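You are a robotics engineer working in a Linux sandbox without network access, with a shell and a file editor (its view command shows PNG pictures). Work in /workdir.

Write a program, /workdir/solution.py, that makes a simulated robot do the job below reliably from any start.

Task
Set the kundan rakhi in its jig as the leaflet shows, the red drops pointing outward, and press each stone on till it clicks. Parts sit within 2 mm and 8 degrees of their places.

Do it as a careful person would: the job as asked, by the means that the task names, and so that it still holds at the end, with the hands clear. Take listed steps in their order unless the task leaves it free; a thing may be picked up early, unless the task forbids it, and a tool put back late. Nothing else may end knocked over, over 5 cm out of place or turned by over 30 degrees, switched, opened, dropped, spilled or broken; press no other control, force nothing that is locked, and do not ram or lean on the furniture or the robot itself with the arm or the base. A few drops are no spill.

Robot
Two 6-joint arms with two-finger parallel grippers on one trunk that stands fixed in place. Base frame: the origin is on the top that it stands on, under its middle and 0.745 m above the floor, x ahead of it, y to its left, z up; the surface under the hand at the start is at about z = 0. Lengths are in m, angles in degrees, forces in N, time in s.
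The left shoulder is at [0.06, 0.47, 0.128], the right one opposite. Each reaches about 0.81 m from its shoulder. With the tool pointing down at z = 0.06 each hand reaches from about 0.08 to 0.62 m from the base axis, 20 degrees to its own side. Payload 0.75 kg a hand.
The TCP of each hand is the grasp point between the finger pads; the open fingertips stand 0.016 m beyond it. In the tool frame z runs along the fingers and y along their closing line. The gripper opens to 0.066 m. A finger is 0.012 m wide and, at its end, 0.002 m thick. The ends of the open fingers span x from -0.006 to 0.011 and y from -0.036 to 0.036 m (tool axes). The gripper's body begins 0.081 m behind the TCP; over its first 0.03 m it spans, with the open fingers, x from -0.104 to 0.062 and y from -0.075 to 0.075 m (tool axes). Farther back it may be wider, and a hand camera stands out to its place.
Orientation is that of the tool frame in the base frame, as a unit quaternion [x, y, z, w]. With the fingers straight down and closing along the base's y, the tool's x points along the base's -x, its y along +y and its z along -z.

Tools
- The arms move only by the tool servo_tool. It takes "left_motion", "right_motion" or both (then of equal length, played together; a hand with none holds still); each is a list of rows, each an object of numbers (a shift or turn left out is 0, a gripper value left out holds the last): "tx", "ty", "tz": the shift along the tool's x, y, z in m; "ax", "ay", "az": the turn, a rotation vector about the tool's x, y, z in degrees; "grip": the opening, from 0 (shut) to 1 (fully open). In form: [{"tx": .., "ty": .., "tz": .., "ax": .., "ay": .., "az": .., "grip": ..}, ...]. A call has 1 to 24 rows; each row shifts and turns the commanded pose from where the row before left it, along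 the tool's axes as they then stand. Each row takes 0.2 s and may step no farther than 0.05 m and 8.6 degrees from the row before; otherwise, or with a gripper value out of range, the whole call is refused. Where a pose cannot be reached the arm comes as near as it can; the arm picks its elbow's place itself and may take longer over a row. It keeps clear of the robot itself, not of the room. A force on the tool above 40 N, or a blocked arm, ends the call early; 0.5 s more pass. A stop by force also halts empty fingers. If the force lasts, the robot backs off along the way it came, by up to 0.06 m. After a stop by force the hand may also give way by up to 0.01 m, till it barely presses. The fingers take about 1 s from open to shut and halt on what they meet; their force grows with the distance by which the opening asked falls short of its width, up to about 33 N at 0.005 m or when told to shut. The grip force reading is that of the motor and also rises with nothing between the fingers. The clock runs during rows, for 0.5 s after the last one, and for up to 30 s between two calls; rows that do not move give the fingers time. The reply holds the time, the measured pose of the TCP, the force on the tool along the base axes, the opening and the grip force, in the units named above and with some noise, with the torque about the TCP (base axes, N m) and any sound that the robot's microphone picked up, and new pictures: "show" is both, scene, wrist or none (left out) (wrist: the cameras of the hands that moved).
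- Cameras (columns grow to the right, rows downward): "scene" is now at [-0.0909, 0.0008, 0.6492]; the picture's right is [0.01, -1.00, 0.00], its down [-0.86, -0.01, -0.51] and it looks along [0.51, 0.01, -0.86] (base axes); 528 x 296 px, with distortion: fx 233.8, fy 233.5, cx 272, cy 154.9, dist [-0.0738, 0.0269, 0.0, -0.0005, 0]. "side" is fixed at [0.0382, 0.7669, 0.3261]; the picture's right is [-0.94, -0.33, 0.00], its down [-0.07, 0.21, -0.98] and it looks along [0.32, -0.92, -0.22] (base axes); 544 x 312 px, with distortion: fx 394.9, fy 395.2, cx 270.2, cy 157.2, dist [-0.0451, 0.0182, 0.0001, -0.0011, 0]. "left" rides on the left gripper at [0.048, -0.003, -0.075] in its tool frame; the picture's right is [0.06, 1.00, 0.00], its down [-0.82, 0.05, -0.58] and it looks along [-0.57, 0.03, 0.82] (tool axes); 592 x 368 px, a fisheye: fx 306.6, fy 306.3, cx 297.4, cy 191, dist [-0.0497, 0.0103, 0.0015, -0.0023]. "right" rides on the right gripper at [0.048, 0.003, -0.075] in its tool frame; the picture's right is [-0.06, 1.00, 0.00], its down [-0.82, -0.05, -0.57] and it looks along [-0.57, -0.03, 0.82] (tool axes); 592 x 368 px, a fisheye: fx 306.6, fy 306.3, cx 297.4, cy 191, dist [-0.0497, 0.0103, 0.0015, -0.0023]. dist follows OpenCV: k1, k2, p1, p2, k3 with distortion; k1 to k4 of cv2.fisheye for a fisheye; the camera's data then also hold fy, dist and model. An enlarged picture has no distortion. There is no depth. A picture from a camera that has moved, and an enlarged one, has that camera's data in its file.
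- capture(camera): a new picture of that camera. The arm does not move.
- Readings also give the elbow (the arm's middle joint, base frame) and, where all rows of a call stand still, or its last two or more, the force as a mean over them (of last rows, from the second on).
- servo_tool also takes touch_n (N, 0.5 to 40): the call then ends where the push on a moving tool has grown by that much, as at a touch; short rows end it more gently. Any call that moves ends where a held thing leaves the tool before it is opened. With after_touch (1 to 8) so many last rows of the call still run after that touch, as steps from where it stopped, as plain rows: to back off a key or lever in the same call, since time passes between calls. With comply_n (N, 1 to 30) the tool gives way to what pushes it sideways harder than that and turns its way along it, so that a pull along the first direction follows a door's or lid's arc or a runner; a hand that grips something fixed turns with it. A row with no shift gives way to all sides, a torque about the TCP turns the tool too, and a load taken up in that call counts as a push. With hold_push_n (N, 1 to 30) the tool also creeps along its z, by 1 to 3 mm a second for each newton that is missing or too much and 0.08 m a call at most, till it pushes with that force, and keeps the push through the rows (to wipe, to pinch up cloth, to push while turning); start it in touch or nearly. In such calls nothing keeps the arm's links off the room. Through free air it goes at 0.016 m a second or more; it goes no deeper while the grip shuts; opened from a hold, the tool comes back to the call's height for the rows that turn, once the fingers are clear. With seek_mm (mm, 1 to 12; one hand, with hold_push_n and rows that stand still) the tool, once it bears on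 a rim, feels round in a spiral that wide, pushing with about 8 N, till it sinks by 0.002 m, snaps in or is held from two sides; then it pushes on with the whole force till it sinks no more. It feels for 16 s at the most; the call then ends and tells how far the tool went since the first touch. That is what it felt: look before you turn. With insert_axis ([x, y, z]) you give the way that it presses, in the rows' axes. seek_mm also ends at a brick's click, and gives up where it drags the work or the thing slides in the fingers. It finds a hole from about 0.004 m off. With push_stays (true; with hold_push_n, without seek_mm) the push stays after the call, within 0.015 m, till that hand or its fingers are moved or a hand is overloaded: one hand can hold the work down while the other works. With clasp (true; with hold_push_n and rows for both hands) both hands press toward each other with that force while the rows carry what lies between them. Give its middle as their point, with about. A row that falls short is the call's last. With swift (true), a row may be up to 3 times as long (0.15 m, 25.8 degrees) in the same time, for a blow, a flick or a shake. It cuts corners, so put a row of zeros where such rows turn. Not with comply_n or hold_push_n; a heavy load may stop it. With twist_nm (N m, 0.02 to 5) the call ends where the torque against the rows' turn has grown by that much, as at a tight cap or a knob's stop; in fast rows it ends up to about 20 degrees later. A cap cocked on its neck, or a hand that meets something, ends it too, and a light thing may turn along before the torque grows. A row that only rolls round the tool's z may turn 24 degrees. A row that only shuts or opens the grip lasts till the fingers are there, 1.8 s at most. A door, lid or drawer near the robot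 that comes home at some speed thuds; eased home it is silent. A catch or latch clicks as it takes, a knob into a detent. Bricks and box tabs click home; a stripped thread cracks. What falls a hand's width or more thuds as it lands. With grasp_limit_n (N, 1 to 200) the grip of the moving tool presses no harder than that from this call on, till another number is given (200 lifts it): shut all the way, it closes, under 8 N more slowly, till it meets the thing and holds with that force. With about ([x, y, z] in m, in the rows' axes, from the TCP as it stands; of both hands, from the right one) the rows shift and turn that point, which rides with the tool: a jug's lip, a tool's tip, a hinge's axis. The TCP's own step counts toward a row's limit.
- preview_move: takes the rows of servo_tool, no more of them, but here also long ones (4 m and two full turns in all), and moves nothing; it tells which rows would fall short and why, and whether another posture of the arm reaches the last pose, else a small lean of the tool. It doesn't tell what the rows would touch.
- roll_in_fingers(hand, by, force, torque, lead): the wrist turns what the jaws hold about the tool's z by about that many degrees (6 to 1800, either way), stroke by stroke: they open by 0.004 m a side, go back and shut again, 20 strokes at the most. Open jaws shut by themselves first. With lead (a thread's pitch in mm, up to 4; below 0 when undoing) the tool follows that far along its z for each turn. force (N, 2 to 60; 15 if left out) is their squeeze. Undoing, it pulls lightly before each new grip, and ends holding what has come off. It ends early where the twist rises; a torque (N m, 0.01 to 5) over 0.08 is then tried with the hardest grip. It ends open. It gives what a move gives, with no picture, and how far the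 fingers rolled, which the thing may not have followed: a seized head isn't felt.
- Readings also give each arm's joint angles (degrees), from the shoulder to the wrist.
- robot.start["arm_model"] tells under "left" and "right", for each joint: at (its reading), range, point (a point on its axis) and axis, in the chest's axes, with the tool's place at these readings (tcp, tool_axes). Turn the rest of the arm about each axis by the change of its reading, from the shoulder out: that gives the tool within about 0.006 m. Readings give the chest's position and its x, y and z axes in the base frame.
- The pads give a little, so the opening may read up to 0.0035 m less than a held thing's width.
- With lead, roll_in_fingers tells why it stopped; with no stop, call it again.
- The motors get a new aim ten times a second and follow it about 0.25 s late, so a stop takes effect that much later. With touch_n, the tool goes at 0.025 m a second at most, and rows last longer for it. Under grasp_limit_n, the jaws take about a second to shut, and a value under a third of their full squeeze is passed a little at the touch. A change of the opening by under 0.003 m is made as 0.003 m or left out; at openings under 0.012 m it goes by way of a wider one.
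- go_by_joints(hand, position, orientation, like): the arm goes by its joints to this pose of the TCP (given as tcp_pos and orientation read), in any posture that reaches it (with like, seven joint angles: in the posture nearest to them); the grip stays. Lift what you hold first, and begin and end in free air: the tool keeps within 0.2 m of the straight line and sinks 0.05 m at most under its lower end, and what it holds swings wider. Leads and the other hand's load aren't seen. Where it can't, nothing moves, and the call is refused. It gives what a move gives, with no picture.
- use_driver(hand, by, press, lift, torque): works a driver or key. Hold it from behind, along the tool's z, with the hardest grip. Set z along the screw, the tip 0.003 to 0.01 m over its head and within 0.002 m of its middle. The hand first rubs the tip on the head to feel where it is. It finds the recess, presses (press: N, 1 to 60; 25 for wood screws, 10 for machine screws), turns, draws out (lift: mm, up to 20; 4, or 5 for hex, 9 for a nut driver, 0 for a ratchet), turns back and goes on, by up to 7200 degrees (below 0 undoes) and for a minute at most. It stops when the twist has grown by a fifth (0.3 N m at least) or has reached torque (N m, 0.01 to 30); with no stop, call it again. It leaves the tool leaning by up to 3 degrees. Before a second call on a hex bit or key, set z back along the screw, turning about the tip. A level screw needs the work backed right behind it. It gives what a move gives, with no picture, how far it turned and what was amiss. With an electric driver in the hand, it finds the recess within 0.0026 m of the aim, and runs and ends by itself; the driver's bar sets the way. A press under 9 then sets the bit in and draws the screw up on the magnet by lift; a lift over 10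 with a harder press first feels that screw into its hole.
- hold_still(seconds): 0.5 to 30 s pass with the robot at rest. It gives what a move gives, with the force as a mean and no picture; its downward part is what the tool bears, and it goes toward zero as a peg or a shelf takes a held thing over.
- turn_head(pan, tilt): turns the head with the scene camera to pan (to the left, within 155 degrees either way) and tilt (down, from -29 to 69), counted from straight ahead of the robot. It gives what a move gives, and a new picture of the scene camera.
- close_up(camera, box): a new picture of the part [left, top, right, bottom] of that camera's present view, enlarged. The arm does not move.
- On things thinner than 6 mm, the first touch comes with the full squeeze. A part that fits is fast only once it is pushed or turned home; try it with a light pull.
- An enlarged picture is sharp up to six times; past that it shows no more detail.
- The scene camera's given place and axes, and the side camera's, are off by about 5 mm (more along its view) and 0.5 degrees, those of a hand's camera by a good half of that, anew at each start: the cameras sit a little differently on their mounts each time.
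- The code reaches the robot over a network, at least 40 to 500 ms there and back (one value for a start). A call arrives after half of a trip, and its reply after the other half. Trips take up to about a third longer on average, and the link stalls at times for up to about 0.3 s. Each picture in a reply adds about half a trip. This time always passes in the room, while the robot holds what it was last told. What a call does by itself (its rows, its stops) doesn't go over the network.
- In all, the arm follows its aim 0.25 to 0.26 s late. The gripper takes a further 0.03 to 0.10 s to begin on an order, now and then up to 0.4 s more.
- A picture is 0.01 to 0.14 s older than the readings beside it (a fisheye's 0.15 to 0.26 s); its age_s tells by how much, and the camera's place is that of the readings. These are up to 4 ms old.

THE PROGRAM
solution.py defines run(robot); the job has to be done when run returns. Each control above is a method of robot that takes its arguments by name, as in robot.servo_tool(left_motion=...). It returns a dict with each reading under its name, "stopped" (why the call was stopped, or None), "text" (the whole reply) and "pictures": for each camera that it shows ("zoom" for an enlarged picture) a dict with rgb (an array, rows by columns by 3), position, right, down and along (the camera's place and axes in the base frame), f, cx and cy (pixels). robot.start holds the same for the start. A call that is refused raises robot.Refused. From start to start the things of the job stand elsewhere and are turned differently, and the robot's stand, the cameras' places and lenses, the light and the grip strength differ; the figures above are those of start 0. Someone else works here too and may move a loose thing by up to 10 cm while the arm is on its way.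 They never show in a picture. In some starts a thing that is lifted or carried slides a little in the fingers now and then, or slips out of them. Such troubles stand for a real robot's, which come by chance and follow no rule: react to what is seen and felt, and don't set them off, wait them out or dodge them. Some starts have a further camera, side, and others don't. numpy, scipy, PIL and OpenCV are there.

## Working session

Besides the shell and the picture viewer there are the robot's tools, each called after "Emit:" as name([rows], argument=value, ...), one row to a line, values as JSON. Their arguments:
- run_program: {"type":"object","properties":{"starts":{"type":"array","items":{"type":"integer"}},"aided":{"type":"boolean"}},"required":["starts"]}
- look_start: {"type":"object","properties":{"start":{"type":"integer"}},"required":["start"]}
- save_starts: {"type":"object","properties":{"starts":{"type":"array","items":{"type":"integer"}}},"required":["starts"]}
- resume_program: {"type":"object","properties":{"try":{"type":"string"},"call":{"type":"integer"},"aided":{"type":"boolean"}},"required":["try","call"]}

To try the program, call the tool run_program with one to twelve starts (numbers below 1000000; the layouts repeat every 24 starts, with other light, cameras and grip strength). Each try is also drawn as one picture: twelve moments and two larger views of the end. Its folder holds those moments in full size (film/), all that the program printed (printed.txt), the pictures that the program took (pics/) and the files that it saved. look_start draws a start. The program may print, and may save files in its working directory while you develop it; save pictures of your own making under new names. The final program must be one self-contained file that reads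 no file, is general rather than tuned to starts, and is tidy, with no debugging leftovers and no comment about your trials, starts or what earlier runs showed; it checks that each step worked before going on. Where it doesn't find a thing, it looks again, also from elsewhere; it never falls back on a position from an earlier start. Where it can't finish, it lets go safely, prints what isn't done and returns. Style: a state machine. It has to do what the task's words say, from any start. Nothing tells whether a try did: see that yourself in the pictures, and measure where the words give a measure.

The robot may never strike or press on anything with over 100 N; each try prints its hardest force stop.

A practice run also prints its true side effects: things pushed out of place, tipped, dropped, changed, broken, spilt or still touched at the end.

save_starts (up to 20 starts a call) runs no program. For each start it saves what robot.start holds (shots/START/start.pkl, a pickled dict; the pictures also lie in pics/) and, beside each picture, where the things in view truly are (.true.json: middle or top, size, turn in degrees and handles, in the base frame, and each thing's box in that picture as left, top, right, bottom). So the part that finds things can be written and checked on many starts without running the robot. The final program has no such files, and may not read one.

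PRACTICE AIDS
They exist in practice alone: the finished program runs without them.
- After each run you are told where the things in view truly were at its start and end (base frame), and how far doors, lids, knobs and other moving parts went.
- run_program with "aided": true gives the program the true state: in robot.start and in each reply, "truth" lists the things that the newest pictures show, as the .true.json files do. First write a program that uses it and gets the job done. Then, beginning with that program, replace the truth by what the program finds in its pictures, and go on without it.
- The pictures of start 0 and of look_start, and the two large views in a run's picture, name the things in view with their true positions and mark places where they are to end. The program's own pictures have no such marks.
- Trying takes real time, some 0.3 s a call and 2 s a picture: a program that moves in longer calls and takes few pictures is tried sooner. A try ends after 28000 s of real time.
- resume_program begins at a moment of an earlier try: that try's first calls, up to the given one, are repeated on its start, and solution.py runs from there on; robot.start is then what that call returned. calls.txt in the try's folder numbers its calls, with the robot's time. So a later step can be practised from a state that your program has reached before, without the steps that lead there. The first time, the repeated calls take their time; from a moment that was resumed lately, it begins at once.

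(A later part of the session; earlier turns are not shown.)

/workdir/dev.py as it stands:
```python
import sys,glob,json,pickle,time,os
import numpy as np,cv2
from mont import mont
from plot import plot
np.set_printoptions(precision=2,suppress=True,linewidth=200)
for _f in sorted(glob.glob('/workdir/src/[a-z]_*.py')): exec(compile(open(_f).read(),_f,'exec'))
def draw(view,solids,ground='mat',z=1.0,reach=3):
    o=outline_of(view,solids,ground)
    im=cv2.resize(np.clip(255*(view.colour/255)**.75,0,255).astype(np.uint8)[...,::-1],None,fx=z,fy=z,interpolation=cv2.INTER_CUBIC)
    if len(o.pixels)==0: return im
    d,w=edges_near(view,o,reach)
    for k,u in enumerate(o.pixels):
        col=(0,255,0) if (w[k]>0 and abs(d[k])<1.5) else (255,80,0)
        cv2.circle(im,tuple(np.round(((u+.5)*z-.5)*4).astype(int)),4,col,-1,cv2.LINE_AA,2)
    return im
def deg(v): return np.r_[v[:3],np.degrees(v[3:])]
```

```bash
cd /workdir && cat src/d_arm.py src/e_survey.py src/f_plan.py
```

```text
# ----------------------------------------------------------------------- arms

FULL_OPENING = 66.0
WRIST_TO_TCP = 200.0
LONGEST_STRETCH = 600.0
FRICTION_BAND = np.array([0.2, 0.85, 0.5, 0.2, 0.2, 0.15]) * DEGREE
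COMPLIANCE = 1 / np.array([43e3, 200e3, 180e3, 10.4e3, 37.1e3, 10.4e3])     # radians per N mm
FREE_PUSH = 3.5     # N that friction alone shows on the way down
TOUCH_PUSH = 2.5    # N more that tell of a touch


class Setback(Exception):
    """A step did not go as it should."""


def rows_for(change):
    """The rows of servo_tool that add up to a change of pose, in a straight line."""
    ahead, twist = np.split(vector_of(change), 2)
    count = int(max(np.linalg.norm(ahead) / 45, np.linalg.norm(twist) / (8 * DEGREE))) + 1
    steps = [motion(np.r_[0, 0, 0, -twist * k / count])[:3, :3] @ ahead for k in range(count)]
    return [dict(zip(("tx", "ty", "tz", "ax", "ay", "az"), (np.r_[step / 1000, twist / DEGREE] / count).tolist()))
            for step in steps]


class Chain:
    """The kinematics of one arm."""

    def __init__(self, model, chest):
        self.used = [k for k, axis in enumerate(model["axis"]) if any(axis)]
        self.rest = np.array(model["at"])[self.used] * DEGREE
        self.points = (np.array(model["point"])[self.used] + chest) * 1000
        axes = np.array(model["axis"])[self.used]
        self.axes = axes / np.linalg.norm(axes, axis=1, keepdims=True)
        self.limits = np.array(model["range"])[self.used] * DEGREE
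        self.home = pose(Rotation.from_matrix(np.array(model["tool_axes"]).T).as_matrix(),
                         (np.array(model["tcp"]) + chest) * 1000)
        self.shoulder = self.points[1]

    def forward(self, joints):
        """The tool's pose, and its motion about the base's origin for each joint."""
        link, axes, points = np.eye(4), [], []
        for axis, point, angle in zip(self.axes, self.points, joints - self.rest):
            axes.append(link[:3, :3] @ axis)
            points.append(link[:3, :3] @ point + link[:3, 3])
            rotation = cv2.Rodrigues(axis * angle)[0]
            link = link @ pose(rotation, point - rotation @ point)
        return link @ self.home, np.c_[np.cross(points, axes), axes].T

    def tool(self, joints):
        return self.forward(joints)[0]

    def stretch(self, tool):
        return np.linalg.norm(carry(tool, (0, 0, -WRIST_TO_TCP)) - self.shoulder)

    def solve(self, goal, joints=None):
        """The joint angles for a tool pose, or None."""
        if joints is None:
            toward = goal[:2, 3] - self.shoulder[:2]
            joints = np.array([np.arctan2(toward[1], toward[0]) * self.axes[0, 2], 0.4, 1.3, 0, 1.4, 0])
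            joints[5] = heading(inverse(self.tool(joints)) @ goal) * DEGREE * np.sign(
                self.axes[5] @ self.home[:3, 2])
        for _ in range(40):
            tool, jacobian = self.forward(joints)
            miss = vector_of(inverse(tool) @ goal)
            if abs(miss).max() < 1e-5:
                return np.r_[joints[:5], wrapped(joints[5], 2 * np.pi)]
            step = np.linalg.lstsq(adjoint(inverse(tool)) @ jacobian, miss, rcond=None)[0]
            joints = joints + step * min(1, 0.4 / abs(step).max())
        return None


class Arm:
    """One arm with its gripper and camera. Poses are true ones: the readings, less their errors."""

    def __init__(self, robot, side):
        self.robot, self.side = robot, side
        self.chain = Chain(robot.start["arm_model"][side], np.array(robot.start["chest position"]))
        self.lens = robot.start["pictures"][side]
        self.take(robot.start)
        self.given_mount = inverse(self.chain.tool(self.joints)) @ camera_pose(self.lens)
        self.mount = self.given_mount
        self.offsets = np.zeros(6)
        self.aim = self.chain.tool(self.joints)
        self.sag = np.array([0, -0.45, 0, 0, 0, 0]) * DEGREE
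        self.clicked = False

    def take(self, reply):
        read = pose(Rotation.from_quat(reply[self.side + "_orientation"]).as_matrix(),
                    np.array(reply[self.side + "_tcp_pos"]) * 1000)
        rounded = np.array(reply[self.side + "_joint angles"])[self.chain.used] * DEGREE
        exact = self.chain.solve(read, rounded)
        self.joints = rounded if exact is None else exact
        self.width = reply[self.side + "_width"] * 1000
        self.push = reply[self.side + "_wrist_force"][2]

    @property
    def tool(self):
        return self.chain.tool(self.joints + self.offsets)

    def fingers(self):
        return moved(finger_shape(self.width), self.tool)

    def joints_for(self, goal, stretch=591.0, margin=8.0):
        """The readings at which the tool has a pose, or None if it is out of reach."""
        joints = self.chain.solve(goal) if self.chain.stretch(goal) <= stretch else None
        if joints is None:
            return None
        joints = wrapped(joints - self.offsets, 2 * np.pi)
        low, high = self.chain.limits.T
        return joints if ((joints > low + margin * DEGREE) & (joints < high - margin * DEGREE)).all() else None

    def near(self, goal, joints=None):
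        """The readings for a pose close to given ones."""
        joints = self.joints if joints is None else joints
        exact = self.chain.solve(goal, joints + self.offsets)
        if exact is None:
            raise Setback("out of reach")
        return joints + wrapped(exact - self.offsets - joints, 2 * np.pi)

    def outward(self, goal):
        way = np.r_[goal[:2, 3] - self.chain.shoulder[:2], 0]
        return way / np.linalg.norm(way)

    def drawn_in(self, goal):
        """A pose, shifted toward the shoulder if it is too far."""
        return shift(*-1.1 * max(self.chain.stretch(goal) - LONGEST_STRETCH, 0) * self.outward(goal)) @ goal

    def play(self, rows):
        reply = self.robot.servo_tool(**{self.side + "_motion": rows})
        self.take(reply)
        self.clicked |= any(sound in str(reply.get("heard")) for sound in ("snap", "click"))
        if reply.get("heard"): self.robot.say("  heard", reply["heard"])  #D
        if "leant" in reply["text"]: self.robot.say("  LEANT")  #D
        if reply["stopped"]:
            self.aim = self.chain.tool(self.joints)
            raise Setback(reply["stopped"])
        if "out of reach" in reply["text"]:
            self.aim = self.chain.tool(self.joints + self.sag)
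            raise Setback("the arm fell short")

    def send(self, aims, opening=None, rest=1):
        """Plays a path of the motors' aims, given as joint angles."""
        poses = [self.aim, *map(self.chain.tool, aims)]
        rows = [row for before, after in zip(poses, poses[1:]) for row in rows_for(inverse(before) @ after)]
        rows += [{"tx": 0.0} for _ in range(rest)]
        if opening is not None:
            rows[0]["grip"] = float(np.clip(opening / FULL_OPENING, 0, 1))
        for first in range(0, len(rows), 24):
            self.play(rows[first:first + 24])
        self.aim = poses[-1]

    def grip(self, opening):
        self.send([], opening, rest=4)

    def follow(self, path, opening=None):
        """Moves through free air along joint readings, aiming past each joint's friction and sag."""
        aims, lead = [], self.sag + 1
        for before, after in zip([self.joints, *path], path):
            last, lead = lead, self.sag + FRICTION_BAND * np.clip((after - before) / (0.05 * DEGREE), -1, 1)
            if abs(lead - last)[1:3].max() > FRICTION_BAND[2]:
                aims.append(before + lead)
            aims.append(after + lead)
        self.send(aims, opening)
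        slid = abs(after - before) > 0.1 * DEGREE
        self.sag = np.clip(self.sag + 0.6 * slid * np.clip(after - self.joints, -DEGREE, DEGREE),
                           -2 * DEGREE, 2 * DEGREE)

    def go(self, *goals, opening=None):
        """Moves in straight lines, turning the wrist the way its joints allow."""
        path = [self.joints]
        for goal in map(self.drawn_in, goals):
            start, end = path[-1], self.joints_for(goal, LONGEST_STRETCH + 2, margin=0)
            if end is None:
                raise Setback("out of reach")
            here = self.chain.tool(start + self.offsets)[:3, 3]
            count = int(max(np.linalg.norm(goal[:3, 3] - here) / 35, abs(end - start).max() / (7 * DEGREE))) + 1
            for share in np.arange(1, count + 1) / count:
                between = start + (end - start) * share
                turned = self.chain.tool(between + self.offsets)[:3, :3]
                path.append(self.near(self.drawn_in(pose(turned, here + (goal[:3, 3] - here) * share)), between))
        self.follow(path[1:], opening)

    def gap(self, goal, point):
        """How far a point of the tool lies from where it is at a pose."""
        return carry(self.tool, point) - carry(goal, point)

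    def creep(self, goal, point, aside, height, steps=6, stride=6.0):
        """Sinks a point of the tool to where it is at a pose, or till it touches; tells if it got there."""
        touching = max(self.push, FREE_PUSH) + TOUCH_PUSH
        for step in range(steps + 1):
            gap = self.gap(goal, point)
            if stride < 6: self.robot.say("     creep", gap, self.push)  #D
            if np.hypot(*gap[:2]) < aside and abs(gap[2]) < height:
                return True
            aim = self.chain.solve(shift(*-0.65 * np.r_[gap[:2], min(gap[2], stride)]) @ self.aim, self.joints)
            if step == steps or gap[2] < -height or aim is None or self.push > touching:
                return False
            self.send([aim], rest=0)

    def settle(self, goal, point, aside, height):
        """As creep, from free air. Friction makes a joint that turns back lag widely,
        so the tool comes down at a slant and creeps on the same way."""
        slant = carry(turn(z=45), 2.1 * self.outward(goal)) + [0, 0, 6]
        for slack in (1, 1.3, 1.6, 2, 2.5, 3, 3.5):
            self.follow([self.near(self.drawn_in(shift(*slant * share) @ goal)) for share in (2.7, 1.6, 1)])
            first = self.gap(goal, point) - slant  #D
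            if self.creep(goal, point, aside * slack, height * slack):
                self.robot.say("  settled", slack, first, self.gap(goal, point), round(self.chain.stretch(goal)))  #D
                return
        raise Setback("the hand does not get to its place")

    def push_till_click(self, point, most):
        """Pushes down at a point of the tool, harder and harder, and then eases off without lifting."""
        tool, motions = self.chain.forward(self.joints + self.offsets)
        down = np.array([0, 0, -1.0])
        give = COMPLIANCE * (motions.T @ np.r_[down, np.cross(carry(tool, point), down)])
        friction = FRICTION_BAND * np.sign(give) * [0, 1, 1, 0, 0, 0]
        start = self.joints + self.sag
        for force in range(1, most + 2, 3):
            if self.clicked or self.push > most - 3:
                break
            self.send([start + friction + give * force])
            self.robot.say("     push", force, carry(self.tool, point) - carry(tool, point), self.push)  #D
        self.send([start + 0.6 * friction])
        self.robot.say("     eased", carry(self.tool, point) - carry(tool, point), self.push)  #D

    def look(self, point, radius):
        """An enlarged picture of what lies within a radius of a point."""
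        box = box_around(self.lens, self.tool @ self.mount, point, radius)
        view = View(self.robot.close_up(camera=self.side, box=box)["pictures"]["zoom"])
        exact = self.chain.solve(view.camera @ inverse(self.given_mount), self.joints)
        if exact is not None:
            self.joints = exact
        view.camera = self.tool @ self.mount
        return view


class Calibration:
    """Finds an arm's zero errors, its camera's mount and the backing's place from all sightings."""

    SIGMAS = np.r_[10, 10, 10, 1e-5, 1e-5, 1.0, [3 * DEGREE] * 6, [4] * 3, [0.35 * DEGREE] * 3]

    def __init__(self, arm, backing):
        self.arm, self.backing, self.first = arm, backing, backing
        self.sightings = []

    def add(self, view, fit, of_fingers=False):
        slack = spread(0.1, 0.3) if of_fingers else spread(0.2, 0.15)
        weight = fit.information @ np.linalg.inv(np.eye(6) + slack @ fit.information)
        self.sightings.append((None if of_fingers else self.arm.joints, inverse(view.camera) @ fit.pose, weight))
        for _ in range(3):
            self.improve()

    def improve(self):
        arm = self.arm
        state = np.r_[vector_of(inverse(self.first) @ self.backing), arm.offsets,
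                      vector_of(inverse(arm.given_mount) @ arm.mount)]
        normal, gradient = np.diag(self.SIGMAS ** -2), state / self.SIGMAS ** 2
        for joints, seen, weight in self.sightings:
            jacobian = np.zeros((6, 18))
            jacobian[:, 12:] = adjoint(inverse(seen))
            if joints is None:
                miss = vector_of(arm.mount @ seen)
            else:
                tool, motions = arm.chain.forward(joints + arm.offsets)
                miss = vector_of(inverse(self.backing) @ tool @ arm.mount @ seen)
                jacobian[:, :12] = np.c_[-np.eye(6), adjoint(inverse(self.backing)) @ motions]
            trust = weight / (1 + miss @ weight @ miss / 50)
            normal += jacobian.T @ trust @ jacobian
            gradient += jacobian.T @ trust @ miss
        step = -np.linalg.solve(normal, gradient)
        self.backing = self.backing @ motion(step[:6])
        arm.offsets = arm.offsets + step[6:12]
        arm.mount = arm.mount @ motion(step[12:])


# --------------------------------------------------------------------- survey

# The share of a thing's patch that its telling surface takes at the least.
SHARES = {"wood": 1.0, "gold": 0.45, "white": 0.15, "red": 0.15, "green": 0.15}


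@dataclass
class Patch:
    """Something that stands out from its ground, as seen from straight above."""
    middle: np.ndarray
    width: float
    shares: dict
    ground: str

    def doubt(self, width, surface):
        """How unlike it is to a thing of a given width and surface that lies on the mat."""
        colour = 3 * max(1 - self.shares[surface] / SHARES[surface], 0)
        foreign = 3 * min(max(self.shares[gem] / SHARES[gem] for gem in {"red", "green"} - {surface}), 1)
        size = (self.width - width - 3) / (1.5 + 0.04 * width)
        return colour ** 2 + foreign ** 2 + size ** 2 + 6 * (self.ground != "mat")


def chart_of(views, middle, reach, step):
    """A level around a point: its points, and their tones against those of the mat."""
    across = np.arange(-reach, reach, step)
    points = np.dstack([*np.meshgrid(across, across), np.zeros((len(across),) * 2)]) + middle
    tones, margins = np.zeros(points.shape, np.float32), np.zeros(points.shape[:2])
    for view in views:
        pixels = view.project(points).astype(np.float32)
        margin = np.minimum(pixels, view.size - 1 - pixels).min(2)
        better = margin > margins
        tones[better] = cv2.remap(view.tone, pixels, None, cv2.INTER_LINEAR)[better, :3]
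        margins[better] = margin[better]
    seen = tones[margins > 0]
    tones -= np.median(seen[seen[:, 2] < np.percentile(seen[:, 2], 20)], 0)
    tones[margins <= 0] = TONES["table"]
    return points, tones


def patches_on(views, middle, reach, step):
    """What stands out within reach of a point, taken to lie at that point's height."""
    def worked(image, operation, diameter):
        return cv2.morphologyEx(image, operation, cv2.getStructuringElement(cv2.MORPH_ELLIPSE, (diameter,) * 2))

    points, tones = chart_of(views, middle, reach, step)
    light = tones[..., 2].copy()
    tones[..., 2] -= worked(worked(light, cv2.MORPH_CLOSE, 15 // step), cv2.MORPH_OPEN, 75 // step)
    marked = np.uint8((np.hypot(tones[..., 0], tones[..., 1]) > 0.27) | (tones[..., 2] > 0.5))
    marked = worked(marked, cv2.MORPH_CLOSE, 3)
    _, holes, sizes, _ = cv2.connectedComponentsWithStats(1 - marked, connectivity=4)
    marked[sizes[holes, cv2.CC_STAT_AREA] < (40 / step) ** 2] = 1
    count, labels = cv2.connectedComponents(worked(marked, cv2.MORPH_OPEN, 9))
    depth = cv2.distanceTransform(marked, cv2.DIST_L2, 5)
    surfaces = np.array([TONES[surface] / np.linalg.norm(TONES[surface]) for surface in SHARES])
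    patches = []
    for own in (labels == label for label in range(1, count)):
        width = (2 * depth[own].max() - 1) * step
        if np.ptp(points[own], axis=0).max() < 1.6 * width + 25:
            amounts = tones[own] @ surfaces.T
            shares = np.bincount(amounts.argmax(1), amounts.max(1) > 0.4, len(SHARES)) / own.sum()
            beside = (worked(np.uint8(own), cv2.MORPH_DILATE, 21 // step) > 0) & ~own
            patches.append(Patch(points[own].mean(0), width, dict(zip(SHARES, shares)),
                                 "table" if np.percentile(light[beside], 75) > 0.55 else "mat"))
    return patches


# ------------------------------------------------------------------- planning

# Corners of the gripper's body in the tool frame.
BODY = np.array(list(product((-104, 62), (-75, 75), (-81, -111))), float)
LEAFLET_FOOT = 165.0
LEAFLET_SLOPE = np.tan(25 * DEGREE)


def strain(arm, tool, backing):
    """How awkward a pose is for an arm; infinite if it is out of reach or too near the leaflet or the table."""
    body = carry(tool, BODY) - backing[:3, 3]
    if (body[:, 0] > LEAFLET_FOOT + LEAFLET_SLOPE * (body[:, 2] + FELT_HEIGHT)).any() or body[:, 2].min() < 15:
        return np.inf
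    joints = arm.joints_for(tool)
    if joints is None:
        return np.inf
    return (max(arm.chain.stretch(tool) - 555, 0) / 16) ** 2 + (joints[5] / (150 * DEGREE)) ** 4


def grasps_of(kind):
    """Poses of the tool on a part, each with its cost, the upright ones first."""
    tilts, flips = sorted(range(-32, 33, 4), key=abs), (0, 180) if kind.tips[0] else (0,)
    for tilt, side, flip in product(tilts, range(0, 360, kind.period), flips):
        tips = turn(z=side) @ shift(*kind.tips) @ shift(z=3.5 * abs(np.sin(tilt * DEGREE)))
        yield (tilt / (8 if kind.is_stone else 11)) ** 2, tips @ turn(z=flip) @ turn(y=tilt) @ DOWN @ shift(*-FINGERTIP)


def best_seat(arm, kind, seat, grasp, backing):
    """Of a seat's equal turns, the easiest one that keeps the fingers off the borders, and its strain."""
    turns = [seat @ turn(z=angle) for angle in range(0, 360, kind.period)]
    return min(((strain(arm, backing @ turned @ grasp, backing), turned) for turned in turns
                if abs((turned @ grasp)[:2, 1] @ seat[:2, 3]) <= 0.4 * np.hypot(*seat[:2, 3])),
               key=lambda option: option[0], default=(np.inf, seat))


def best_grasp(arm, kind, part, seat, backing, failed=()):
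    """The grasp with which an arm best takes a part and sets it on its seat, and its cost.
    Grasps like those that have failed cost more."""
    best = np.inf, None
    for cost, grasp in grasps_of(kind):
        cost += 3 * sum(np.linalg.norm(vector_of(inverse(tool) @ part @ grasp)[3:]) < 10 * DEGREE for tool in failed)
        if cost < best[0]:
            cost += strain(arm, part @ grasp, backing)
        if cost < best[0]:
            cost += best_seat(arm, kind, seat, grasp, backing)[0]
        if cost < best[0]:
            best = cost, grasp
    return best


def facing(arm, point, rotation, distance):
    """The tool's pose at which its camera sees a point from a distance, just clear of the fingertips."""
    ray = FINGERTIP + [8, 0, 0] - arm.mount[:3, 3]
    return shift(*point) @ rotation @ shift(*-arm.mount[:3, 3] - ray * distance / np.linalg.norm(ray))


def varied_views(arm, backing, count):
    """Poses that show the backing with the joints set as differently as can be, the easiest first."""
    options = []
    tilts = [(0, 0), (20, 0), (-20, 0), (0, 20), (0, -25), (15, -20), (-15, -20), (15, 20), (-15, 20), (0, 35)]
    for yaw, tilt, distance in product(range(-173, 180, 30), tilts, (150, 190)):
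        tool = facing(arm, backing[:3, 3], turn(z=yaw) @ DOWN @ turn(*tilt), distance)
        tips = carry(tool, FINGERTIP + [[0, 36, 0], [0, -36, 0]])
        cost = strain(arm, tool, backing) if tips[:, 2].min() > backing[2, 3] + 35 else np.inf
        if cost < 6:
            options.append((cost + np.hypot(*tilt) / 10 - distance / 100, arm.joints_for(tool), tool))
    chosen = sorted(options, key=lambda option: option[0])[:1]
    while len(chosen) < min(count, len(options)):
        chosen.append(max(options, key=lambda option: min(
            np.linalg.norm((option[1] - other[1]) * [1, 1, 1, 1, 1, 0.4]) for other in chosen)))
    return [tool for _, _, tool in chosen[:1] + sorted(chosen[1:], key=lambda option: option[1][5])]
```

```bash
cd /workdir && cat src/g_job.py
```

```text
# -------------------------------------------------------------- state machine

# Heights over the backing's felt.
ON_POST, ON_MAT, ON_TABLE = -7.0, -17.0, -27.0
TRAVEL_HEIGHT = 42.0

CHART_HEIGHT = 19.0
HEAD_TURNS = ((0, 57), (35, 57), (-35, 57), (0, 40), (0, 69), (70, 57), (-70, 57))
JIG_WIDTH = 100.0
FAINT_SUPPORT = 0.25
GOOD_SUPPORT = 0.38
CLEAR_SUPPORT = 0.66
MOST_SETBACKS = 12


class Job:
    """Each state is a method that does its step, checks it and returns the next state."""

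    def __init__(self, robot):
        self.robot = robot
        self.arms = [Arm(robot, side) for side in ("left", "right")]
        self.arm = None
        self.jig = None
        self.patches = []       # what the head camera saw lying about
        self.backings = {}      # the backing's pose by each arm's own measure
        self.begin(0)

    def begin(self, step):
        self.step = step        # the leaflet's step that is being done
        self.setbacks = 0
        self.refuted = []       # places where the part has been looked for in vain
        self.failed = []        # the tool's poses at setbacks
        self.part = None        # the part's pose where it lies, or lay last
        self.grasp = None       # the tool's pose on the part, as planned
        self.held = None        # the part's pose in the tool frame, while it is held
        self.seat = None        # the part's pose on the backing
        self.tries = 0          # how often it has been brought there in this grip
        self.placed = False     # whether it has been let go there
        self.tamps = 0

    def run(self):
        state = self.survey
        state = self.robot.resume(self) or state  #D
        while state and self.setbacks < MOST_SETBACKS + 3:
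            self.robot.mark(self, state)  #D
            try:
                state = state()
            except (Setback, self.robot.Refused) as setback:
                print(f"Step {self.step + 1}: {setback}")
                self.robot.say("SETBACK", setback)  #D
                self.setbacks += 1
                self.failed += [self.arm.tool] if self.arm else []
                state = self.recover if self.setbacks < MOST_SETBACKS and self.step < len(LEAFLET) else self.finish
        if self.step < len(LEAFLET):
            print("Not done:", ", ".join(kind.name for kind, _ in LEAFLET[self.step:]))

    @property
    def kind(self):
        return LEAFLET[self.step][0]

    @property
    def backing(self):
        return self.backing_for(self.arm)

    def backing_for(self, arm):
        return self.backings.get(arm, shift(*self.jig[:2], FELT_HEIGHT))

    def built(self):
        """The parts that are set, on the backing. Borders have play, so only stones tell its place."""
        return [solid for kind, seat in LEAFLET[:self.step]
                for solid in moved(kind.shape if kind.is_stone else untraced(kind.shape), seat)]

    def rakhi(self):
        return moved(BACKING + self.built(), self.backing)

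    def charted(self, part):
        """Where the head camera sees what the arm finds at a pose."""
        return part[:2, 3] - self.backing[:2, 3] + self.jig[:2]

    def is_holding(self):
        return self.held is not None and abs(self.arm.width + 1.2 - 2 * self.kind.half) < 2

    def off_seat(self, part):
        """How far a pose of the part is from its seat: aside, above and turned."""
        off = inverse(self.backing @ self.seat) @ part
        return np.hypot(*off[:2, 3]), off[2, 3], abs(wrapped(heading(off), self.kind.period))

    def over_seat(self, height):
        """The tool's pose that holds the part over its seat. An outer stone has to pass close by
        the crystal border, so it is held a little outward and left to its stud to draw in."""
        outward = self.seat[:2, 3] / max(np.hypot(*self.seat[:2, 3]), 1) * min(0.3 + 0.3 * self.tries, 1.2)
        return self.backing @ shift(*outward, height) @ self.seat @ inverse(self.held)

    # Moves and looks that several states share.

    def travel(self, goal, opening=None):
        self.arm.go(raised(self.arm.tool), raised(goal), goal, opening=opening)

    def reach(self, goal, opening=None):
        """Goes straight to a pose if it is close by, and over the top if not."""
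        if np.linalg.norm((goal - self.arm.tool)[:2, 3]) > 20 or abs(heading(inverse(self.arm.tool) @ goal)) > 15:
            self.travel(goal, opening)
        else:
            self.arm.go(goal, opening=opening)

    def let_go(self):
        arm = self.arm
        arm.grip(2 * self.kind.half + (6 if self.kind.is_stone else 3.6))
        self.part, self.held = levelled(arm.tool @ self.held), None
        arm.go(shift(z=20) @ arm.tool)
        arm.grip(2 * self.kind.half + 25)

    def sight(self, shape, guess, radius, uncertainty, reach, around=(), **search):
        view = self.arm.look(guess[:3, 3], radius + reach)
        fit = find_shape(view, shape, guess, uncertainty, reach, around=[*self.arm.fingers(), *around], **search)
        self.robot.sighted(self, view, guess, fit)  #D
        return view, fit

    def sight_part(self, guess, uncertainty, reach, **search):
        """The part's pose close to a guess, or None. A picture tells distance poorly, so the guess has a say."""
        view, fit = self.sight(self.kind.shape, guess, 1.5 * self.kind.half + 3, uncertainty, reach,
                               self.rakhi(), **search)
        ray = guess[:3, 3] - view.camera[:3, 3]
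        nearer = ray * (ray @ (guess - fit.pose)[:3, 3]) / (ray @ ray)
        nearer *= min(0.5, 0.8 / max(np.linalg.norm(nearer), 1e-6))
        return shift(*nearer) @ fit.pose if fit.support > GOOD_SUPPORT else None

    def find_part(self, reach, levels):
        """The pose of the part within reach of where it is thought to be, at one of some levels, or None."""
        kind, fits = self.kind, []
        view = self.arm.look(self.part[:3, 3], 1.5 * kind.half + 3 + reach)
        for solid in moved(self.built(), self.backing):
            view.ignore(solid)
        for level in levels:
            middle = view.on_level(view.project(self.part[:3, 3]), self.backing[2, 3] + level)
            guess, loose = pose(self.part[:3, :3], middle), 1 if level < -5 else 3
            fit = find_shape(view, kind.shape, guess, spread((reach, reach, loose), (loose / 2, loose / 2, 90)), reach,
                             range(0, kind.period, 15 if kind.is_stone else 6), around=self.arm.fingers())
            self.robot.sighted(self, view, guess, fit)  #D
            if fit.support > GOOD_SUPPORT and view.has_colours(kind, fit.pose):
                fits.append(fit)
                if fit.support > CLEAR_SUPPORT:
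                    break
        return levelled(max(fits, key=lambda fit: fit.support).pose) if fits else None

    def sight_backing(self):
        in_hand = [] if self.held is None else moved(self.kind.shape, self.arm.tool @ self.held)
        for scale in (1, 3):
            view, fit = self.sight(BACKING + self.built(), levelled(self.backing), 50,
                                   spread(1.5, (0.4, 0.4, 2)) * scale ** 2, 5 * scale, in_hand,
                                   headings=np.array([0, -2, 2, -4, 4]) * scale, rises=(0,) if scale == 1 else (0, 3))
            if fit.support > GOOD_SUPPORT:
                self.backings[self.arm] = fit.pose
                return view
        raise Setback("the backing is not seen")

    def sight_held(self):
        """Sees how the part lies in the fingers, where a stone may roll; tells if it lay as thought."""
        rolls = range(-36, 37, 6) if self.kind.is_stone else (0,)
        for scale in (1, 3):
            thought = self.arm.tool @ self.held
            part = self.sight_part(thought, spread(scale ** 2, (2 * scale ** 2, 2 * scale ** 2, 20)), 3 * scale,
                                   headings=rolls)
            if part is not None:
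                self.held, off = inverse(self.arm.tool) @ part, inverse(thought) @ part
                return np.linalg.norm(off[:3, 3]) < 1.5 and lean(off) < 4 and abs(
                    wrapped(heading(off), self.kind.period)) < 4
        raise Setback(f"the {self.kind.name} is not seen in the fingers")

    def sight_seated(self):
        """How far the part is from its seat, aside and turned, if it lies flat at its level."""
        self.sight_backing()
        part = self.sight_part(self.backing @ self.seat, spread((2, 2, 0.15), (0.3, 0.3, 20)), 4,
                               headings=range(-36, 37, 6) if self.kind.is_stone else (-8, -4, 0, 4, 8))
        if part is None:
            return np.inf, np.inf
        self.part = levelled(part)
        aside, _, turned = self.off_seat(part)
        self.robot.say("   SEATED", np.array([aside, turned]))  #D
        return aside, turned

    def shows_in_place(self, view, step):
        """Whether a view of the finished rakhi shows the part of a step in its place."""
        kind, seat = LEAFLET[step]
        others = [solid for other, place in LEAFLET if place is not seat for solid in moved(other.shape, place)]
        fit = find_shape(view, kind.shape, self.backing @ seat, spread((2, 2, 0.15), (0.3, 0.3, 10)), 3,
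                         around=moved(BACKING + others, self.backing) + self.arm.fingers())
        off = inverse(self.backing @ seat) @ fit.pose
        self.robot.say("   review", kind.name, deg(vector_of(off)), round(fit.support, 2), fit.edges)  #D
        return (fit.support > FAINT_SUPPORT and np.hypot(*off[:2, 3]) < 2
                and (kind in (WHITE, GREEN) or abs(heading(off)) < 8))

    def scene_view(self, box):
        return View(self.robot.close_up(camera="scene", box=box)["pictures"]["zoom"])

    # The states.

    def survey(self):
        """Finds the jig and what lies around it with the head camera."""
        for arm in self.arms:
            park(arm)
        for pan, tilt in HEAD_TURNS:
            lens = self.robot.turn_head(pan=pan, tilt=tilt)["pictures"]["scene"]
            whole = self.scene_view([0, 0, *lens["rgb"].shape[1::-1]])
            jig = jig_among(patches_on([whole], (300, 0, CHART_HEIGHT), 600, 3))
            if jig is None:
                continue
            views = [self.scene_view(box_around(lens, camera_pose(lens), jig.middle + [x, y, 0], 115))
                     for x, y in product((-60, 110), (-150, 150))]
            self.patches = patches_on(views, jig.middle, 350, 1)
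            jig = jig_among(self.patches) or jig
            if self.jig is not None and np.linalg.norm(jig.middle - self.jig) > 8:
                self.backings.clear()
            self.jig = jig.middle
            self.robot.say("  jig", self.jig, len(self.patches))  #D
            return self.choose
        raise Setback("the jig is not seen")

    def choose(self):
        """Picks the part for the leaflet's next step, and the arm and grasp for it."""
        if self.step == len(LEAFLET):
            return self.review
        kind, seat = LEAFLET[self.step]
        doubts = [patch.doubt(2 * kind.half, kind.surface)
                  + 5 * sum(np.hypot(*patch.middle[:2] - place) < 20 for place in self.refuted)
                  for patch in self.patches]
        options = []
        for doubt, patch in sorted(zip(doubts, self.patches), key=lambda pair: pair[0]):
            if options and doubt > options[0][1] + 3:
                break
            for arm in self.arms:
                backing = self.backing_for(arm)
                part = shift(*(patch.middle - self.jig)[:2], ON_POST) @ levelled(backing)
                cost, grasp = best_grasp(arm, kind, part, seat, backing, self.failed)
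                if grasp is not None:
                    options.append((cost + 2 * (arm is not self.arm), doubt, arm, part, grasp))
        if not options:
            raise Setback(f"no {kind.name} is seen within reach")
        cost, doubt, arm, part, grasp = min(options, key=lambda option: option[0])
        self.robot.say("  plan", arm.side, round(cost, 1), round(doubt, 1), part[:3, 3], "tilt", round(180 - lean(grasp)))  #D
        if self.arm not in (None, arm):
            park(self.arm)
        self.arm = arm
        if arm not in self.backings:
            return self.calibrate
        self.part, self.grasp = part, grasp
        return self.locate

    def calibrate(self):
        """Learns the arm's errors from views of the backing and of its own fingers."""
        arm, shape = self.arm, BACKING + self.built()
        calibration = Calibration(arm, self.backing)
        views = varied_views(arm, self.backing, 10)
        for tool in views:
            self.travel(shift(*calibration.backing[:3, 3] - calibration.first[:3, 3]) @ tool, FULL_OPENING)
            if calibration.sightings:
                view, fit = self.sight(shape, calibration.backing, 52, spread(5, 3), 10,
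                                       headings=(-2, 0, 2), rises=(-4, 0, 4))
            else:
                view, fit = self.sight(shape, calibration.backing, 50, spread(15, 6), 30,
                                       headings=range(-42, 43, 6), rises=range(-18, 19, 6))
                fit = fit_shape(view, shape, fit.pose, spread(15, 6), arm.fingers(), reaches=(14, 8, 5, 3, 3))
            if fit.support > GOOD_SUPPORT:
                calibration.add(view, fit)
        if len(calibration.sightings) < 5:
            raise Setback("the backing is not seen")
        ray = FINGERTIP - arm.mount[:3, 3]
        self.travel(pose(views[0][:3, :3], calibration.backing[:3, 3]) @ shift(*-FINGERTIP - 0.55 * ray))
        for opening in (45, 30):
            arm.grip(opening)
            view = arm.look(carry(arm.tool, FINGERTIP), 32)
            fit = find_shape(view, finger_shape(arm.width), arm.tool, spread(4, 0.4), 10,
                             rises=(-6, -3, 0, 3, 6), around=moved(shape, calibration.backing))
            self.robot.say("   fingers", deg(vector_of(inverse(arm.tool) @ fit.pose)), round(fit.support, 2), fit.edges)  #D
            if fit.support > GOOD_SUPPORT:
                calibration.add(view, fit, of_fingers=True)
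        self.backings[arm] = calibration.backing
        self.robot.say("  offsets", np.degrees(arm.offsets), "mount", deg(vector_of(inverse(arm.given_mount) @ arm.mount)), "B", deg(vector_of(self.backing)))  #D
        return self.choose

    def locate(self):
        """Finds the part with the hand camera: on its post, or else anywhere about that place."""
        arm, kind, place = self.arm, self.kind, self.part
        self.travel(shift(z=35) @ place @ self.grasp, 2 * kind.half + 14)
        part = self.find_part(18, [ON_POST])
        if part is None:
            arm.go(shift(z=50) @ arm.tool, opening=FULL_OPENING)
            part = self.find_part(50, [ON_MAT, 0, ON_POST, STEP, 2 * STEP, 3 * STEP, ON_TABLE])
        if part is None:
            self.refuted.append(self.charted(place))
            self.part = None
            raise Setback(f"the {kind.name} is not where it was thought to be")
        self.part = part
        return self.take

    def take(self):
        """Grips the part at the right height."""
        arm, kind = self.arm, self.kind
        _, grasp = best_grasp(arm, kind, self.part, LEAFLET[self.step][1], self.backing, self.failed)
        if grasp is None:
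            self.part = None
            raise Setback(f"the {kind.name} is out of this arm's reach")
        if not kind.is_stone and self.part[2, 3] > self.backing[2, 3] + STEP / 2:
            grasp = shift(z=0.8) @ grasp    # clear of the border beneath it
        self.grasp = grasp
        self.reach(shift(z=14) @ self.part @ grasp, 2 * kind.half + 14)
        for slack in (0, 0.2, 0.5, 1, np.inf):
            self.correct_part()
            arm.settle(self.part @ grasp, FINGERTIP, aside=0.9, height=0.5)
            self.correct_part()
            self.held, self.tries, arm.clicked = inverse(grasp), 0, False
            arm.grip(0)
            if not self.is_holding():
                raise Setback(f"the fingers did not close on the {kind.name}")
            sunk = -arm.gap(self.part @ grasp, FINGERTIP)[2]
            self.robot.say("   width", round(arm.width - 2 * kind.half, 1), "sunk", round(sunk, 1))  #D
            if -0.7 - slack < sunk < 1.3 + slack:
                break
            self.let_go_in_place()
        self.held = inverse(arm.tool) @ self.part
        self.held[1, 3] = 0
        taken = self.charted(self.part)
        self.patches = [patch for patch in self.patches if np.hypot(*patch.middle[:2] - taken) > 20]
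        return self.bring

    def correct_part(self):
        part = self.sight_part(self.part, spread(2, (0.5, 0.5, 3)), 3)
        if part is None:
            raise Setback(f"the {self.kind.name} is not between the fingers")
        self.part = levelled(part)

    def let_go_in_place(self):
        self.arm.grip(2 * self.kind.half + 14)
        self.held = None

    def bring(self):
        """Carries the part to just over its seat."""
        arm, kind = self.arm, self.kind
        self.tries += 1
        arm.go(shift(z=12) @ arm.tool)
        for _ in range(3):
            _, self.seat = best_seat(arm, kind, LEAFLET[self.step][1], inverse(self.held), self.backing)
            self.reach(self.over_seat(kind.hover + 12))
            if self.sight_held():
                break
        self.sight_backing()
        arm.settle(self.over_seat(kind.hover), self.held[:3, 3], aside=0.6, height=1.0)
        if not self.sight_held():
            raise Setback(f"the {kind.name} has slid in the fingers")
        self.robot.say("   hover", self.off_seat_now())  #D
        return self.press if kind.is_stone else self.lower

    def off_seat_now(self):  #D
        return deg(vector_of(inverse(self.backing @ self.seat) @ self.arm.tool @ self.held))  #D

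    def lower(self):
        """Lowers a border or the tile over its step."""
        arm = self.arm
        arm.creep(self.over_seat(1.5), self.held[:3, 3], aside=0.7, height=0.7, steps=10, stride=3.0)
        self.robot.say("   lowered", self.off_seat_now(), arm.push)  #D
        aside, above, _ = self.off_seat(arm.tool @ self.held)
        if above > 3.7 + 0.4 * self.tries or aside > (0.75 + 0.15 * self.tries if above > 2.6 else 2):
            raise Setback(f"the {self.kind.name} does not go over its step")
        return self.release

    def press(self):
        """Presses a stone on its stud till it clicks."""
        arm = self.arm
        arm.creep(self.over_seat(1.0), self.held[:3, 3], aside=1.5, height=1.0, steps=10, stride=3.0)
        self.robot.say("   lowered", self.off_seat_now(), arm.push)  #D
        if self.off_seat(arm.tool @ self.held)[1] > STUD_HEIGHT + 0.15 * self.tries and not arm.clicked:
            raise Setback(f"the {self.kind.name} does not get down to its stud")
        arm.push_till_click(self.held[:3, 3], most=22)
        aside, above, _ = self.off_seat(arm.tool @ self.held)
        if arm.clicked or self.tries > 1 and aside < 3 and above < 2:
            return self.release
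        raise Setback(f"the {self.kind.name} did not click")

    def release(self):
        self.placed = True
        self.let_go()
        return self.inspect

    def inspect(self):
        """Checks that the part sits in its place, and that a stone has clicked."""
        arm, kind = self.arm, self.kind
        if self.setbacks or self.tamps:
            self.reach(shift(z=20 + 3 * self.setbacks) @ self.backing @ self.seat @ self.grasp, 2 * kind.half + 25)
        aside, turned = self.sight_seated()
        if not arm.clicked and (aside > 0.9 or turned > 5):
            # What lies askew may seem to sit from one side, but not from two.
            arm.go(shift(*arm.tool[:3, 1] * 40 + [0, 0, 10]) @ arm.tool)
            second = self.sight_seated()
            aside, turned = second if aside == np.inf else np.maximum((aside, turned), second)
        if kind.is_stone and not arm.clicked and aside < 2.5 and self.tamps < 2:
            return self.tamp
        if not (arm.clicked or aside < 1.7 and turned < 7):
            self.placed, self.tamps = False, 0
            raise Setback(f"the {kind.name} does not sit in its place")
        if kind.is_stone and not arm.clicked:
            print(f"Not sure: a {kind.name} sits on its stud, but no click was heard")
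        self.begin(self.step + 1)
        return self.choose

    def tamp(self):
        """Presses a stone that sits loose on its stud with the fingertips."""
        arm = self.arm
        self.tamps += 1
        top = carry(self.backing @ self.seat, (0, 0, STONE_TOP + 1))
        goal = pose(arm.tool[:3, :3], top) @ shift(*-FINGERTIP)
        arm.grip(0)
        arm.settle(shift(z=4) @ goal, FINGERTIP, aside=0.6, height=1.0)
        arm.creep(goal, FINGERTIP, aside=1.5, height=0.7, steps=8, stride=3.0)
        arm.push_till_click(FINGERTIP, most=29)
        arm.go(shift(z=15) @ arm.tool)
        return self.inspect

    def review(self):
        """Looks the whole rakhi over, since setting one part may have shifted another."""
        unseen = range(len(LEAFLET))
        for tool in varied_views(self.arm, self.backing, 4):
            self.travel(tool, FULL_OPENING)
            view = self.sight_backing()
            unseen = [step for step in unseen if not self.shows_in_place(view, step)]
            if not unseen:
                break
        for step in unseen:
            print(f"Not done: the {LEAFLET[step][0].name} of step {step + 1} is not seen in its place")
        return self.finish

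    def put_down(self):
        """Lays the part on the mat, best behind the jig, to take it anew."""
        arm, kind = self.arm, self.kind
        options = []
        for way, angle in product(range(-150, 181, 30), range(0, 360, 45)):
            spot = turn(z=way) @ shift(JIG_WIDTH / 2 + 1.4 * kind.half + 15, 0, ON_MAT + 1.5) @ turn(z=angle)
            tool = shift(*self.backing[:3, 3]) @ spot @ inverse(self.held)
            options.append((strain(arm, tool, self.backing) + abs(way) / 30, tool))
        goal = min(options, key=lambda option: option[0])[1]
        self.travel(shift(z=14) @ goal)
        arm.settle(goal, FINGERTIP, aside=3, height=1.0)
        self.let_go()
        return self.locate if self.setbacks < MOST_SETBACKS else self.finish

    def recover(self):
        """Gets the hand clear after a setback and takes the step up again from where it stands."""
        if self.is_holding():
            if self.arm.clicked or self.placed:
                return self.release
            return self.bring if self.tries < 4 else self.put_down
        if self.held is not None:
            self.let_go()
            self.part[2, 3] = min(self.part[2, 3], self.backing[2, 3])
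        if self.placed:
            return self.inspect
        return self.survey if self.part is None else self.locate

    def finish(self):
        """Lets go of what is still held and takes the hands clear."""
        if self.is_holding() and not self.arm.clicked and self.setbacks <= MOST_SETBACKS:
            return self.put_down
        if self.held is not None:
            self.let_go()
        for arm in self.arms:
            park(arm)
        return None


def raised(tool):
    """A tool's pose, lifted till the fingertips pass over everything."""
    lowest = carry(tool, FINGERTIP + [[0, 35, 0], [0, -35, 0]])[:, 2].min()
    return shift(z=max(FELT_HEIGHT + TRAVEL_HEIGHT - lowest, 0)) @ tool


def park(arm):
    place = shift(*arm.chain.shoulder + [270, 0, 130]) @ DOWN
    if np.linalg.norm(arm.tool[:3, 3] - place[:3, 3]) > 30:
        arm.go(shift(z=max(130 - arm.tool[2, 3], 0)) @ arm.tool, place)


def jig_among(patches):
    jig = min(patches, key=lambda patch: patch.doubt(JIG_WIDTH, "red"), default=None)
    return jig if jig and jig.doubt(JIG_WIDTH, "red") < 5 else None


def run(robot):
    robot = Rec(robot)  #D
    try: Job(robot).run()  #D
    except Done: pass  #D
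    finally: robot.save()  #D
    return  #D
    Job(robot).run()
```

```bash
cd /workdir && cat rec.py faults.py ov.py v4.py t12.py; for d in runs/029* runs/030* runs/031*; do echo $d $(ls $d) $(ls $d/pics 2>/dev/null | wc -l); done
```

```text
import pickle, os, sys, types
np.set_printoptions(precision=2, suppress=True, linewidth=200)
RESUME = None
STOP_AT = 99
class Done(BaseException): pass
class _P(pickle.Pickler):
    def persistent_id(s, o):
        if isinstance(o, Rec): return 'robot'
        if isinstance(o, type) and globals().get(o.__name__) is o and o.__name__ in ('Arm', 'Chain', 'Patch', 'Solid', 'Kind', 'Calibration'): return o.__name__
class Rec:
    def __init__(s, robot):
        s._r = robot; s.start = robot.start; s.Refused = robot.Refused; s.note = None; s.base = 0
        if RESUME: s.start = pickle.load(open(f'/workdir/runs/{RESUME[0]}/log.pkl', 'rb'))[0][2]; s.base = RESUME[1]
        s.log = [('start', {}, s.start, None)]; s.out = open('notes.txt', 'w'); s.now = robot.start.get('t', 0); s.keep = []; s.states = []
    def __getattr__(s, n):
        f = getattr(s._r, n)
        def g(**kw):
            r = f(**kw); d = dict(r)
            d['pictures'] = {c: {k: v for k, v in p.items() if k != 'rgb'} for c, p in r.get('pictures', {}).items()}
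            s.log.append((n, kw, d, s.note)); s.now = r.get('t', s.now); return r
        return g
    def say(s, *a):
        print('[%d %.0fs]' % (s.base + len(s.log) - 1, s.now), *a, file=s.out, flush=True)
    def mark(s, job, state):
        import io
        if job.step >= STOP_AT: raise Done
        s.say(state.__name__, job.step, job.kind.name if job.step < 13 else '')
        lens = [a.__dict__.pop('lens') for a in job.arms]
        b = io.BytesIO(); _P(b).dump(job.__dict__); s.states.append((s.base + len(s.log) - 1, state.__name__, b.getvalue()))
        for a, l in zip(job.arms, lens): a.lens = l
    def resume(s, job):
        import io
        if not RESUME: return None
        st = [x for x in pickle.load(open(f'/workdir/runs/{RESUME[0]}/states.pkl', 'rb')) if x[0] == RESUME[1]]
        st = [x for x in st if x[1] == RESUME[2]] or st
        u = type('U', (pickle.Unpickler,), dict(persistent_load=lambda _, n: s if n == 'robot' else globals()[n]))
        fresh = job.arms
        job.__dict__.update(u(io.BytesIO(st[0][2])).load())
        for a, f in zip(job.arms, fresh): a.__dict__ = {**f.__dict__, **a.__dict__}
        return getattr(job, RESUME[2])
    def sighted(s, job, view, guess, fit):
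        f = sys._getframe(2); names = []
        while f.f_code.co_name != 'run': names.append(f.f_code.co_name); f = f.f_back
        tag = '/'.join(n.replace('sight_', '') for n in names[::-1] if n != 'sight_part')
        s.say('  ', tag, deg(vector_of(inverse(guess) @ fit.pose)), round(fit.support, 2), fit.edges)
        a = job.arm
        s.keep.append(dict(tag=tag, call=len(s.log) - 1, side=a.side, camera=view.camera, tool=a.tool, width=a.width, guess=guess, pose=fit.pose, support=fit.support, edges=fit.edges, kind=job.kind.name if job.step < 13 else None, backing=job.backing, step=job.step, held=job.held))
    def save(s):
        pickle.dump(s.log, open('log.pkl', 'wb')); pickle.dump(s.keep, open('keep.pkl', 'wb')); pickle.dump(s.states, open('states.pkl', 'wb'))
def deg(v): return np.r_[v[:3], np.degrees(v[3:])]


FAULT_KINDS = ['lift', 'way', 'way', 'seat', 'moved', None]
def _inject():
    original = Job.bring
    def bring(job):
        if not hasattr(job, 'fault_plan'):
            rng = np.random.default_rng(int(abs(sum(job.robot.start['left_tcp_pos'])) * 1e4))
            job.fault_plan = {s: (FAULT_KINDS[rng.integers(len(FAULT_KINDS))], rng.random(), rng.integers(1e6)) for s in range(13)}
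        what, r, seed = job.fault_plan.pop(job.step, (None, 0, 0))
        arm, kind = job.arm, job.kind
        if what is None: return original(job)
        job.robot.say('FAULT', what, round(r, 2))
        print('FAULT', job.step + 1, what, round(r, 2))
        arm.go(shift(z=12) @ arm.tool)
        if what == 'moved':
            rng = np.random.default_rng(seed); home = job.part; here = job.charted(home)
            for _ in range(2000):
                d = rng.uniform(-100, 100, 2); at = here + d
                if 30 < np.hypot(*d) < 100 and abs(at[0] - job.jig[0]) < 75 - kind.half and abs(at[1] - job.jig[1]) < 190 - kind.half and all(np.hypot(*p.middle[:2] - at) > p.width * .6 + 1.4 * kind.half + 12 for p in job.patches):
                    goal = shift(*d, ON_MAT - ON_POST + 1.5) @ home @ inverse(job.held)
                    if strain(arm, goal, job.backing) < 6: break
            else: return original(job)
            job.robot.say('FAULT moved by', d)
            job.travel(shift(z=14) @ goal); arm.settle(goal, FINGERTIP, aside=3, height=1.0); job.let_go()
            job.part = home
            return job.locate
        _, job.seat = best_seat(arm, kind, LEAFLET[job.step][1], inverse(job.held), job.backing)
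        if what == 'seat': job.reach(job.over_seat(kind.hover + 12))
        if what == 'way':
            a, b = raised(arm.tool), raised(job.over_seat(kind.hover + 12))
            arm.go(a, shift(*(b - a)[:3, 3] * r) @ a)
        arm.grip(2 * kind.half + 4); arm.grip(0)
        return original(job)
    Job.bring = bring
_inject()
from dev import *
def load(run):
    log=pickle.load(open(f'runs/{run}/log.pkl','rb'));keep=pickle.load(open(f'runs/{run}/keep.pkl','rb'))
    files=sorted(glob.glob(f'runs/{run}/pics/*zoom*.png'))
    zc=[i for i,l in enumerate(log) if 'zoom' in l[2].get('pictures',{})]
    assert len(files)==len(zc),(len(files),len(zc))
    fm=dict(zip(zc,files))
    def view(call,camera=None):
        p=dict(log[call][2]['pictures']['zoom']);p['rgb']=cv2.imread(fm[call])[...,::-1].copy()
        v=View(p)
        if camera is not None: v.camera=camera
        return v
    return log,keep,view
from ov import *
import t7
ims=[]
for spec in sys.argv[1:]:
    run,call,*n=spec.split(':');call=int(call);n=int(n[0]) if n else 0
    log,keep,view=load(run)
    k=[k for k in keep if k['call']==call][n]
    kind=LEAFLET[k['step']][0]
    v=view(call,k['camera'])
    im=draw(v,moved(kind.shape,k['pose'])+untraced(t7.scene(k)),z=1.0)
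    im=cv2.resize(im,(700,700),interpolation=cv2.INTER_AREA)
    cv2.putText(im,f"{spec} {k['tag']} {k['support']:.2f}",(5,20),0,.6,(255,255,255),2)
    ims.append(im)
while len(ims)%2: ims.append(ims[0]*0)
cv2.imwrite('pics/v1.png',np.vstack([np.hstack(ims[i:i+2]) for i in range(0,len(ims),2)]))
from ov import *
rows = np.vstack([row_of_gems(16.46, 16), row_of_gems(14.28, 14)])
ims=[]
for spec in '030_start165:113 029_start4:150 029_start5:124 030_start139:90 030_start204:92 030_start204:76 028_start59:112 028_start53:95'.split():
    run,call=spec.split(':');log,keep,view=load(run);k=[k for k in keep if k['call']==int(call)][0]
    v=view(k['call'],k['camera'])
    c=v.project(carry(k['pose'],np.c_[rows,np.full(len(rows),3.94)]))
    s=v.pixels_per_mm(k['pose'][:3,3])
    g=np.linspace(-2.2,2.2,45);acc=[]
    for p in c:
        X,Y=np.meshgrid(p[0]+g*s,p[1]+g*s)
        acc.append(cv2.remap(v.tone[...,2].copy(),X.astype(np.float32),Y.astype(np.float32),cv2.INTER_LINEAR))
    a=np.median([x-x.mean() for x in acc],0)
    print(spec,round(s,1),a[22,::2])
    p=c[20].astype(int);h=int(5*s)
    crop=cv2.resize(v.colour[max(p[1]-h,0):p[1]+h,max(p[0]-h,0):p[0]+h,::-1],(270,270))
    ims.append(np.vstack([crop,np.dstack([cv2.resize(np.clip(128+a*300,0,255),(270,270))]*3)]))
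cv2.imwrite('pics/t12.png',np.vstack([np.hstack(ims[:4]),np.hstack(ims[4:])]).astype(np.uint8))
runs/029_start0 calls.txt film.png keep.pkl log.pkl notes.txt printed.txt solution.py states.pkl 0
runs/029_start4 calls.txt film.png keep.pkl log.pkl notes.txt printed.txt solution.py states.pkl 0
runs/029_start5 calls.txt film.png keep.pkl log.pkl notes.txt printed.txt solution.py states.pkl 0
runs/029_start9 calls.txt film.png keep.pkl log.pkl notes.txt printed.txt solution.py states.pkl 0
runs/030_start100 calls.txt film.png keep.pkl log.pkl notes.txt printed.txt solution.py states.pkl 0
runs/030_start113 calls.txt film.png keep.pkl log.pkl notes.txt printed.txt solution.py states.pkl 0
runs/030_start126 calls.txt film.png keep.pkl log.pkl notes.txt printed.txt solution.py states.pkl 0
runs/030_start139 calls.txt film.png keep.pkl log.pkl notes.txt printed.txt solution.py states.pkl 0
runs/030_start152 calls.txt film.png keep.pkl log.pkl notes.txt printed.txt solution.py states.pkl 0
runs/030_start165 calls.txt film.png keep.pkl log.pkl notes.txt printed.txt solution.py states.pkl 0
runs/030_start178 calls.txt film.png keep.pkl log.pkl notes.txt printed.txt solution.py states.pkl 0
runs/030_start191 calls.txt film.png keep.pkl log.pkl notes.txt printed.txt solution.py states.pkl 0
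runs/030_start204 calls.txt film.png keep.pkl log.pkl notes.txt printed.txt solution.py states.pkl 0
runs/030_start217 calls.txt film.png keep.pkl log.pkl notes.txt printed.txt solution.py states.pkl 0
runs/030_start230 calls.txt film.png keep.pkl log.pkl notes.txt printed.txt solution.py states.pkl 0
runs/030_start243 calls.txt film.png keep.pkl log.pkl notes.txt printed.txt solution.py states.pkl 0
runs/031_start126 calls.txt film.png keep.pkl log.pkl notes.txt printed.txt solution.py states.pkl 0
runs/031_start139 calls.txt film.png keep.pkl log.pkl notes.txt printed.txt solution.py states.pkl 0
runs/031_start204 calls.txt film.png keep.pkl log.pkl notes.txt printed.txt solution.py states.pkl 0
```

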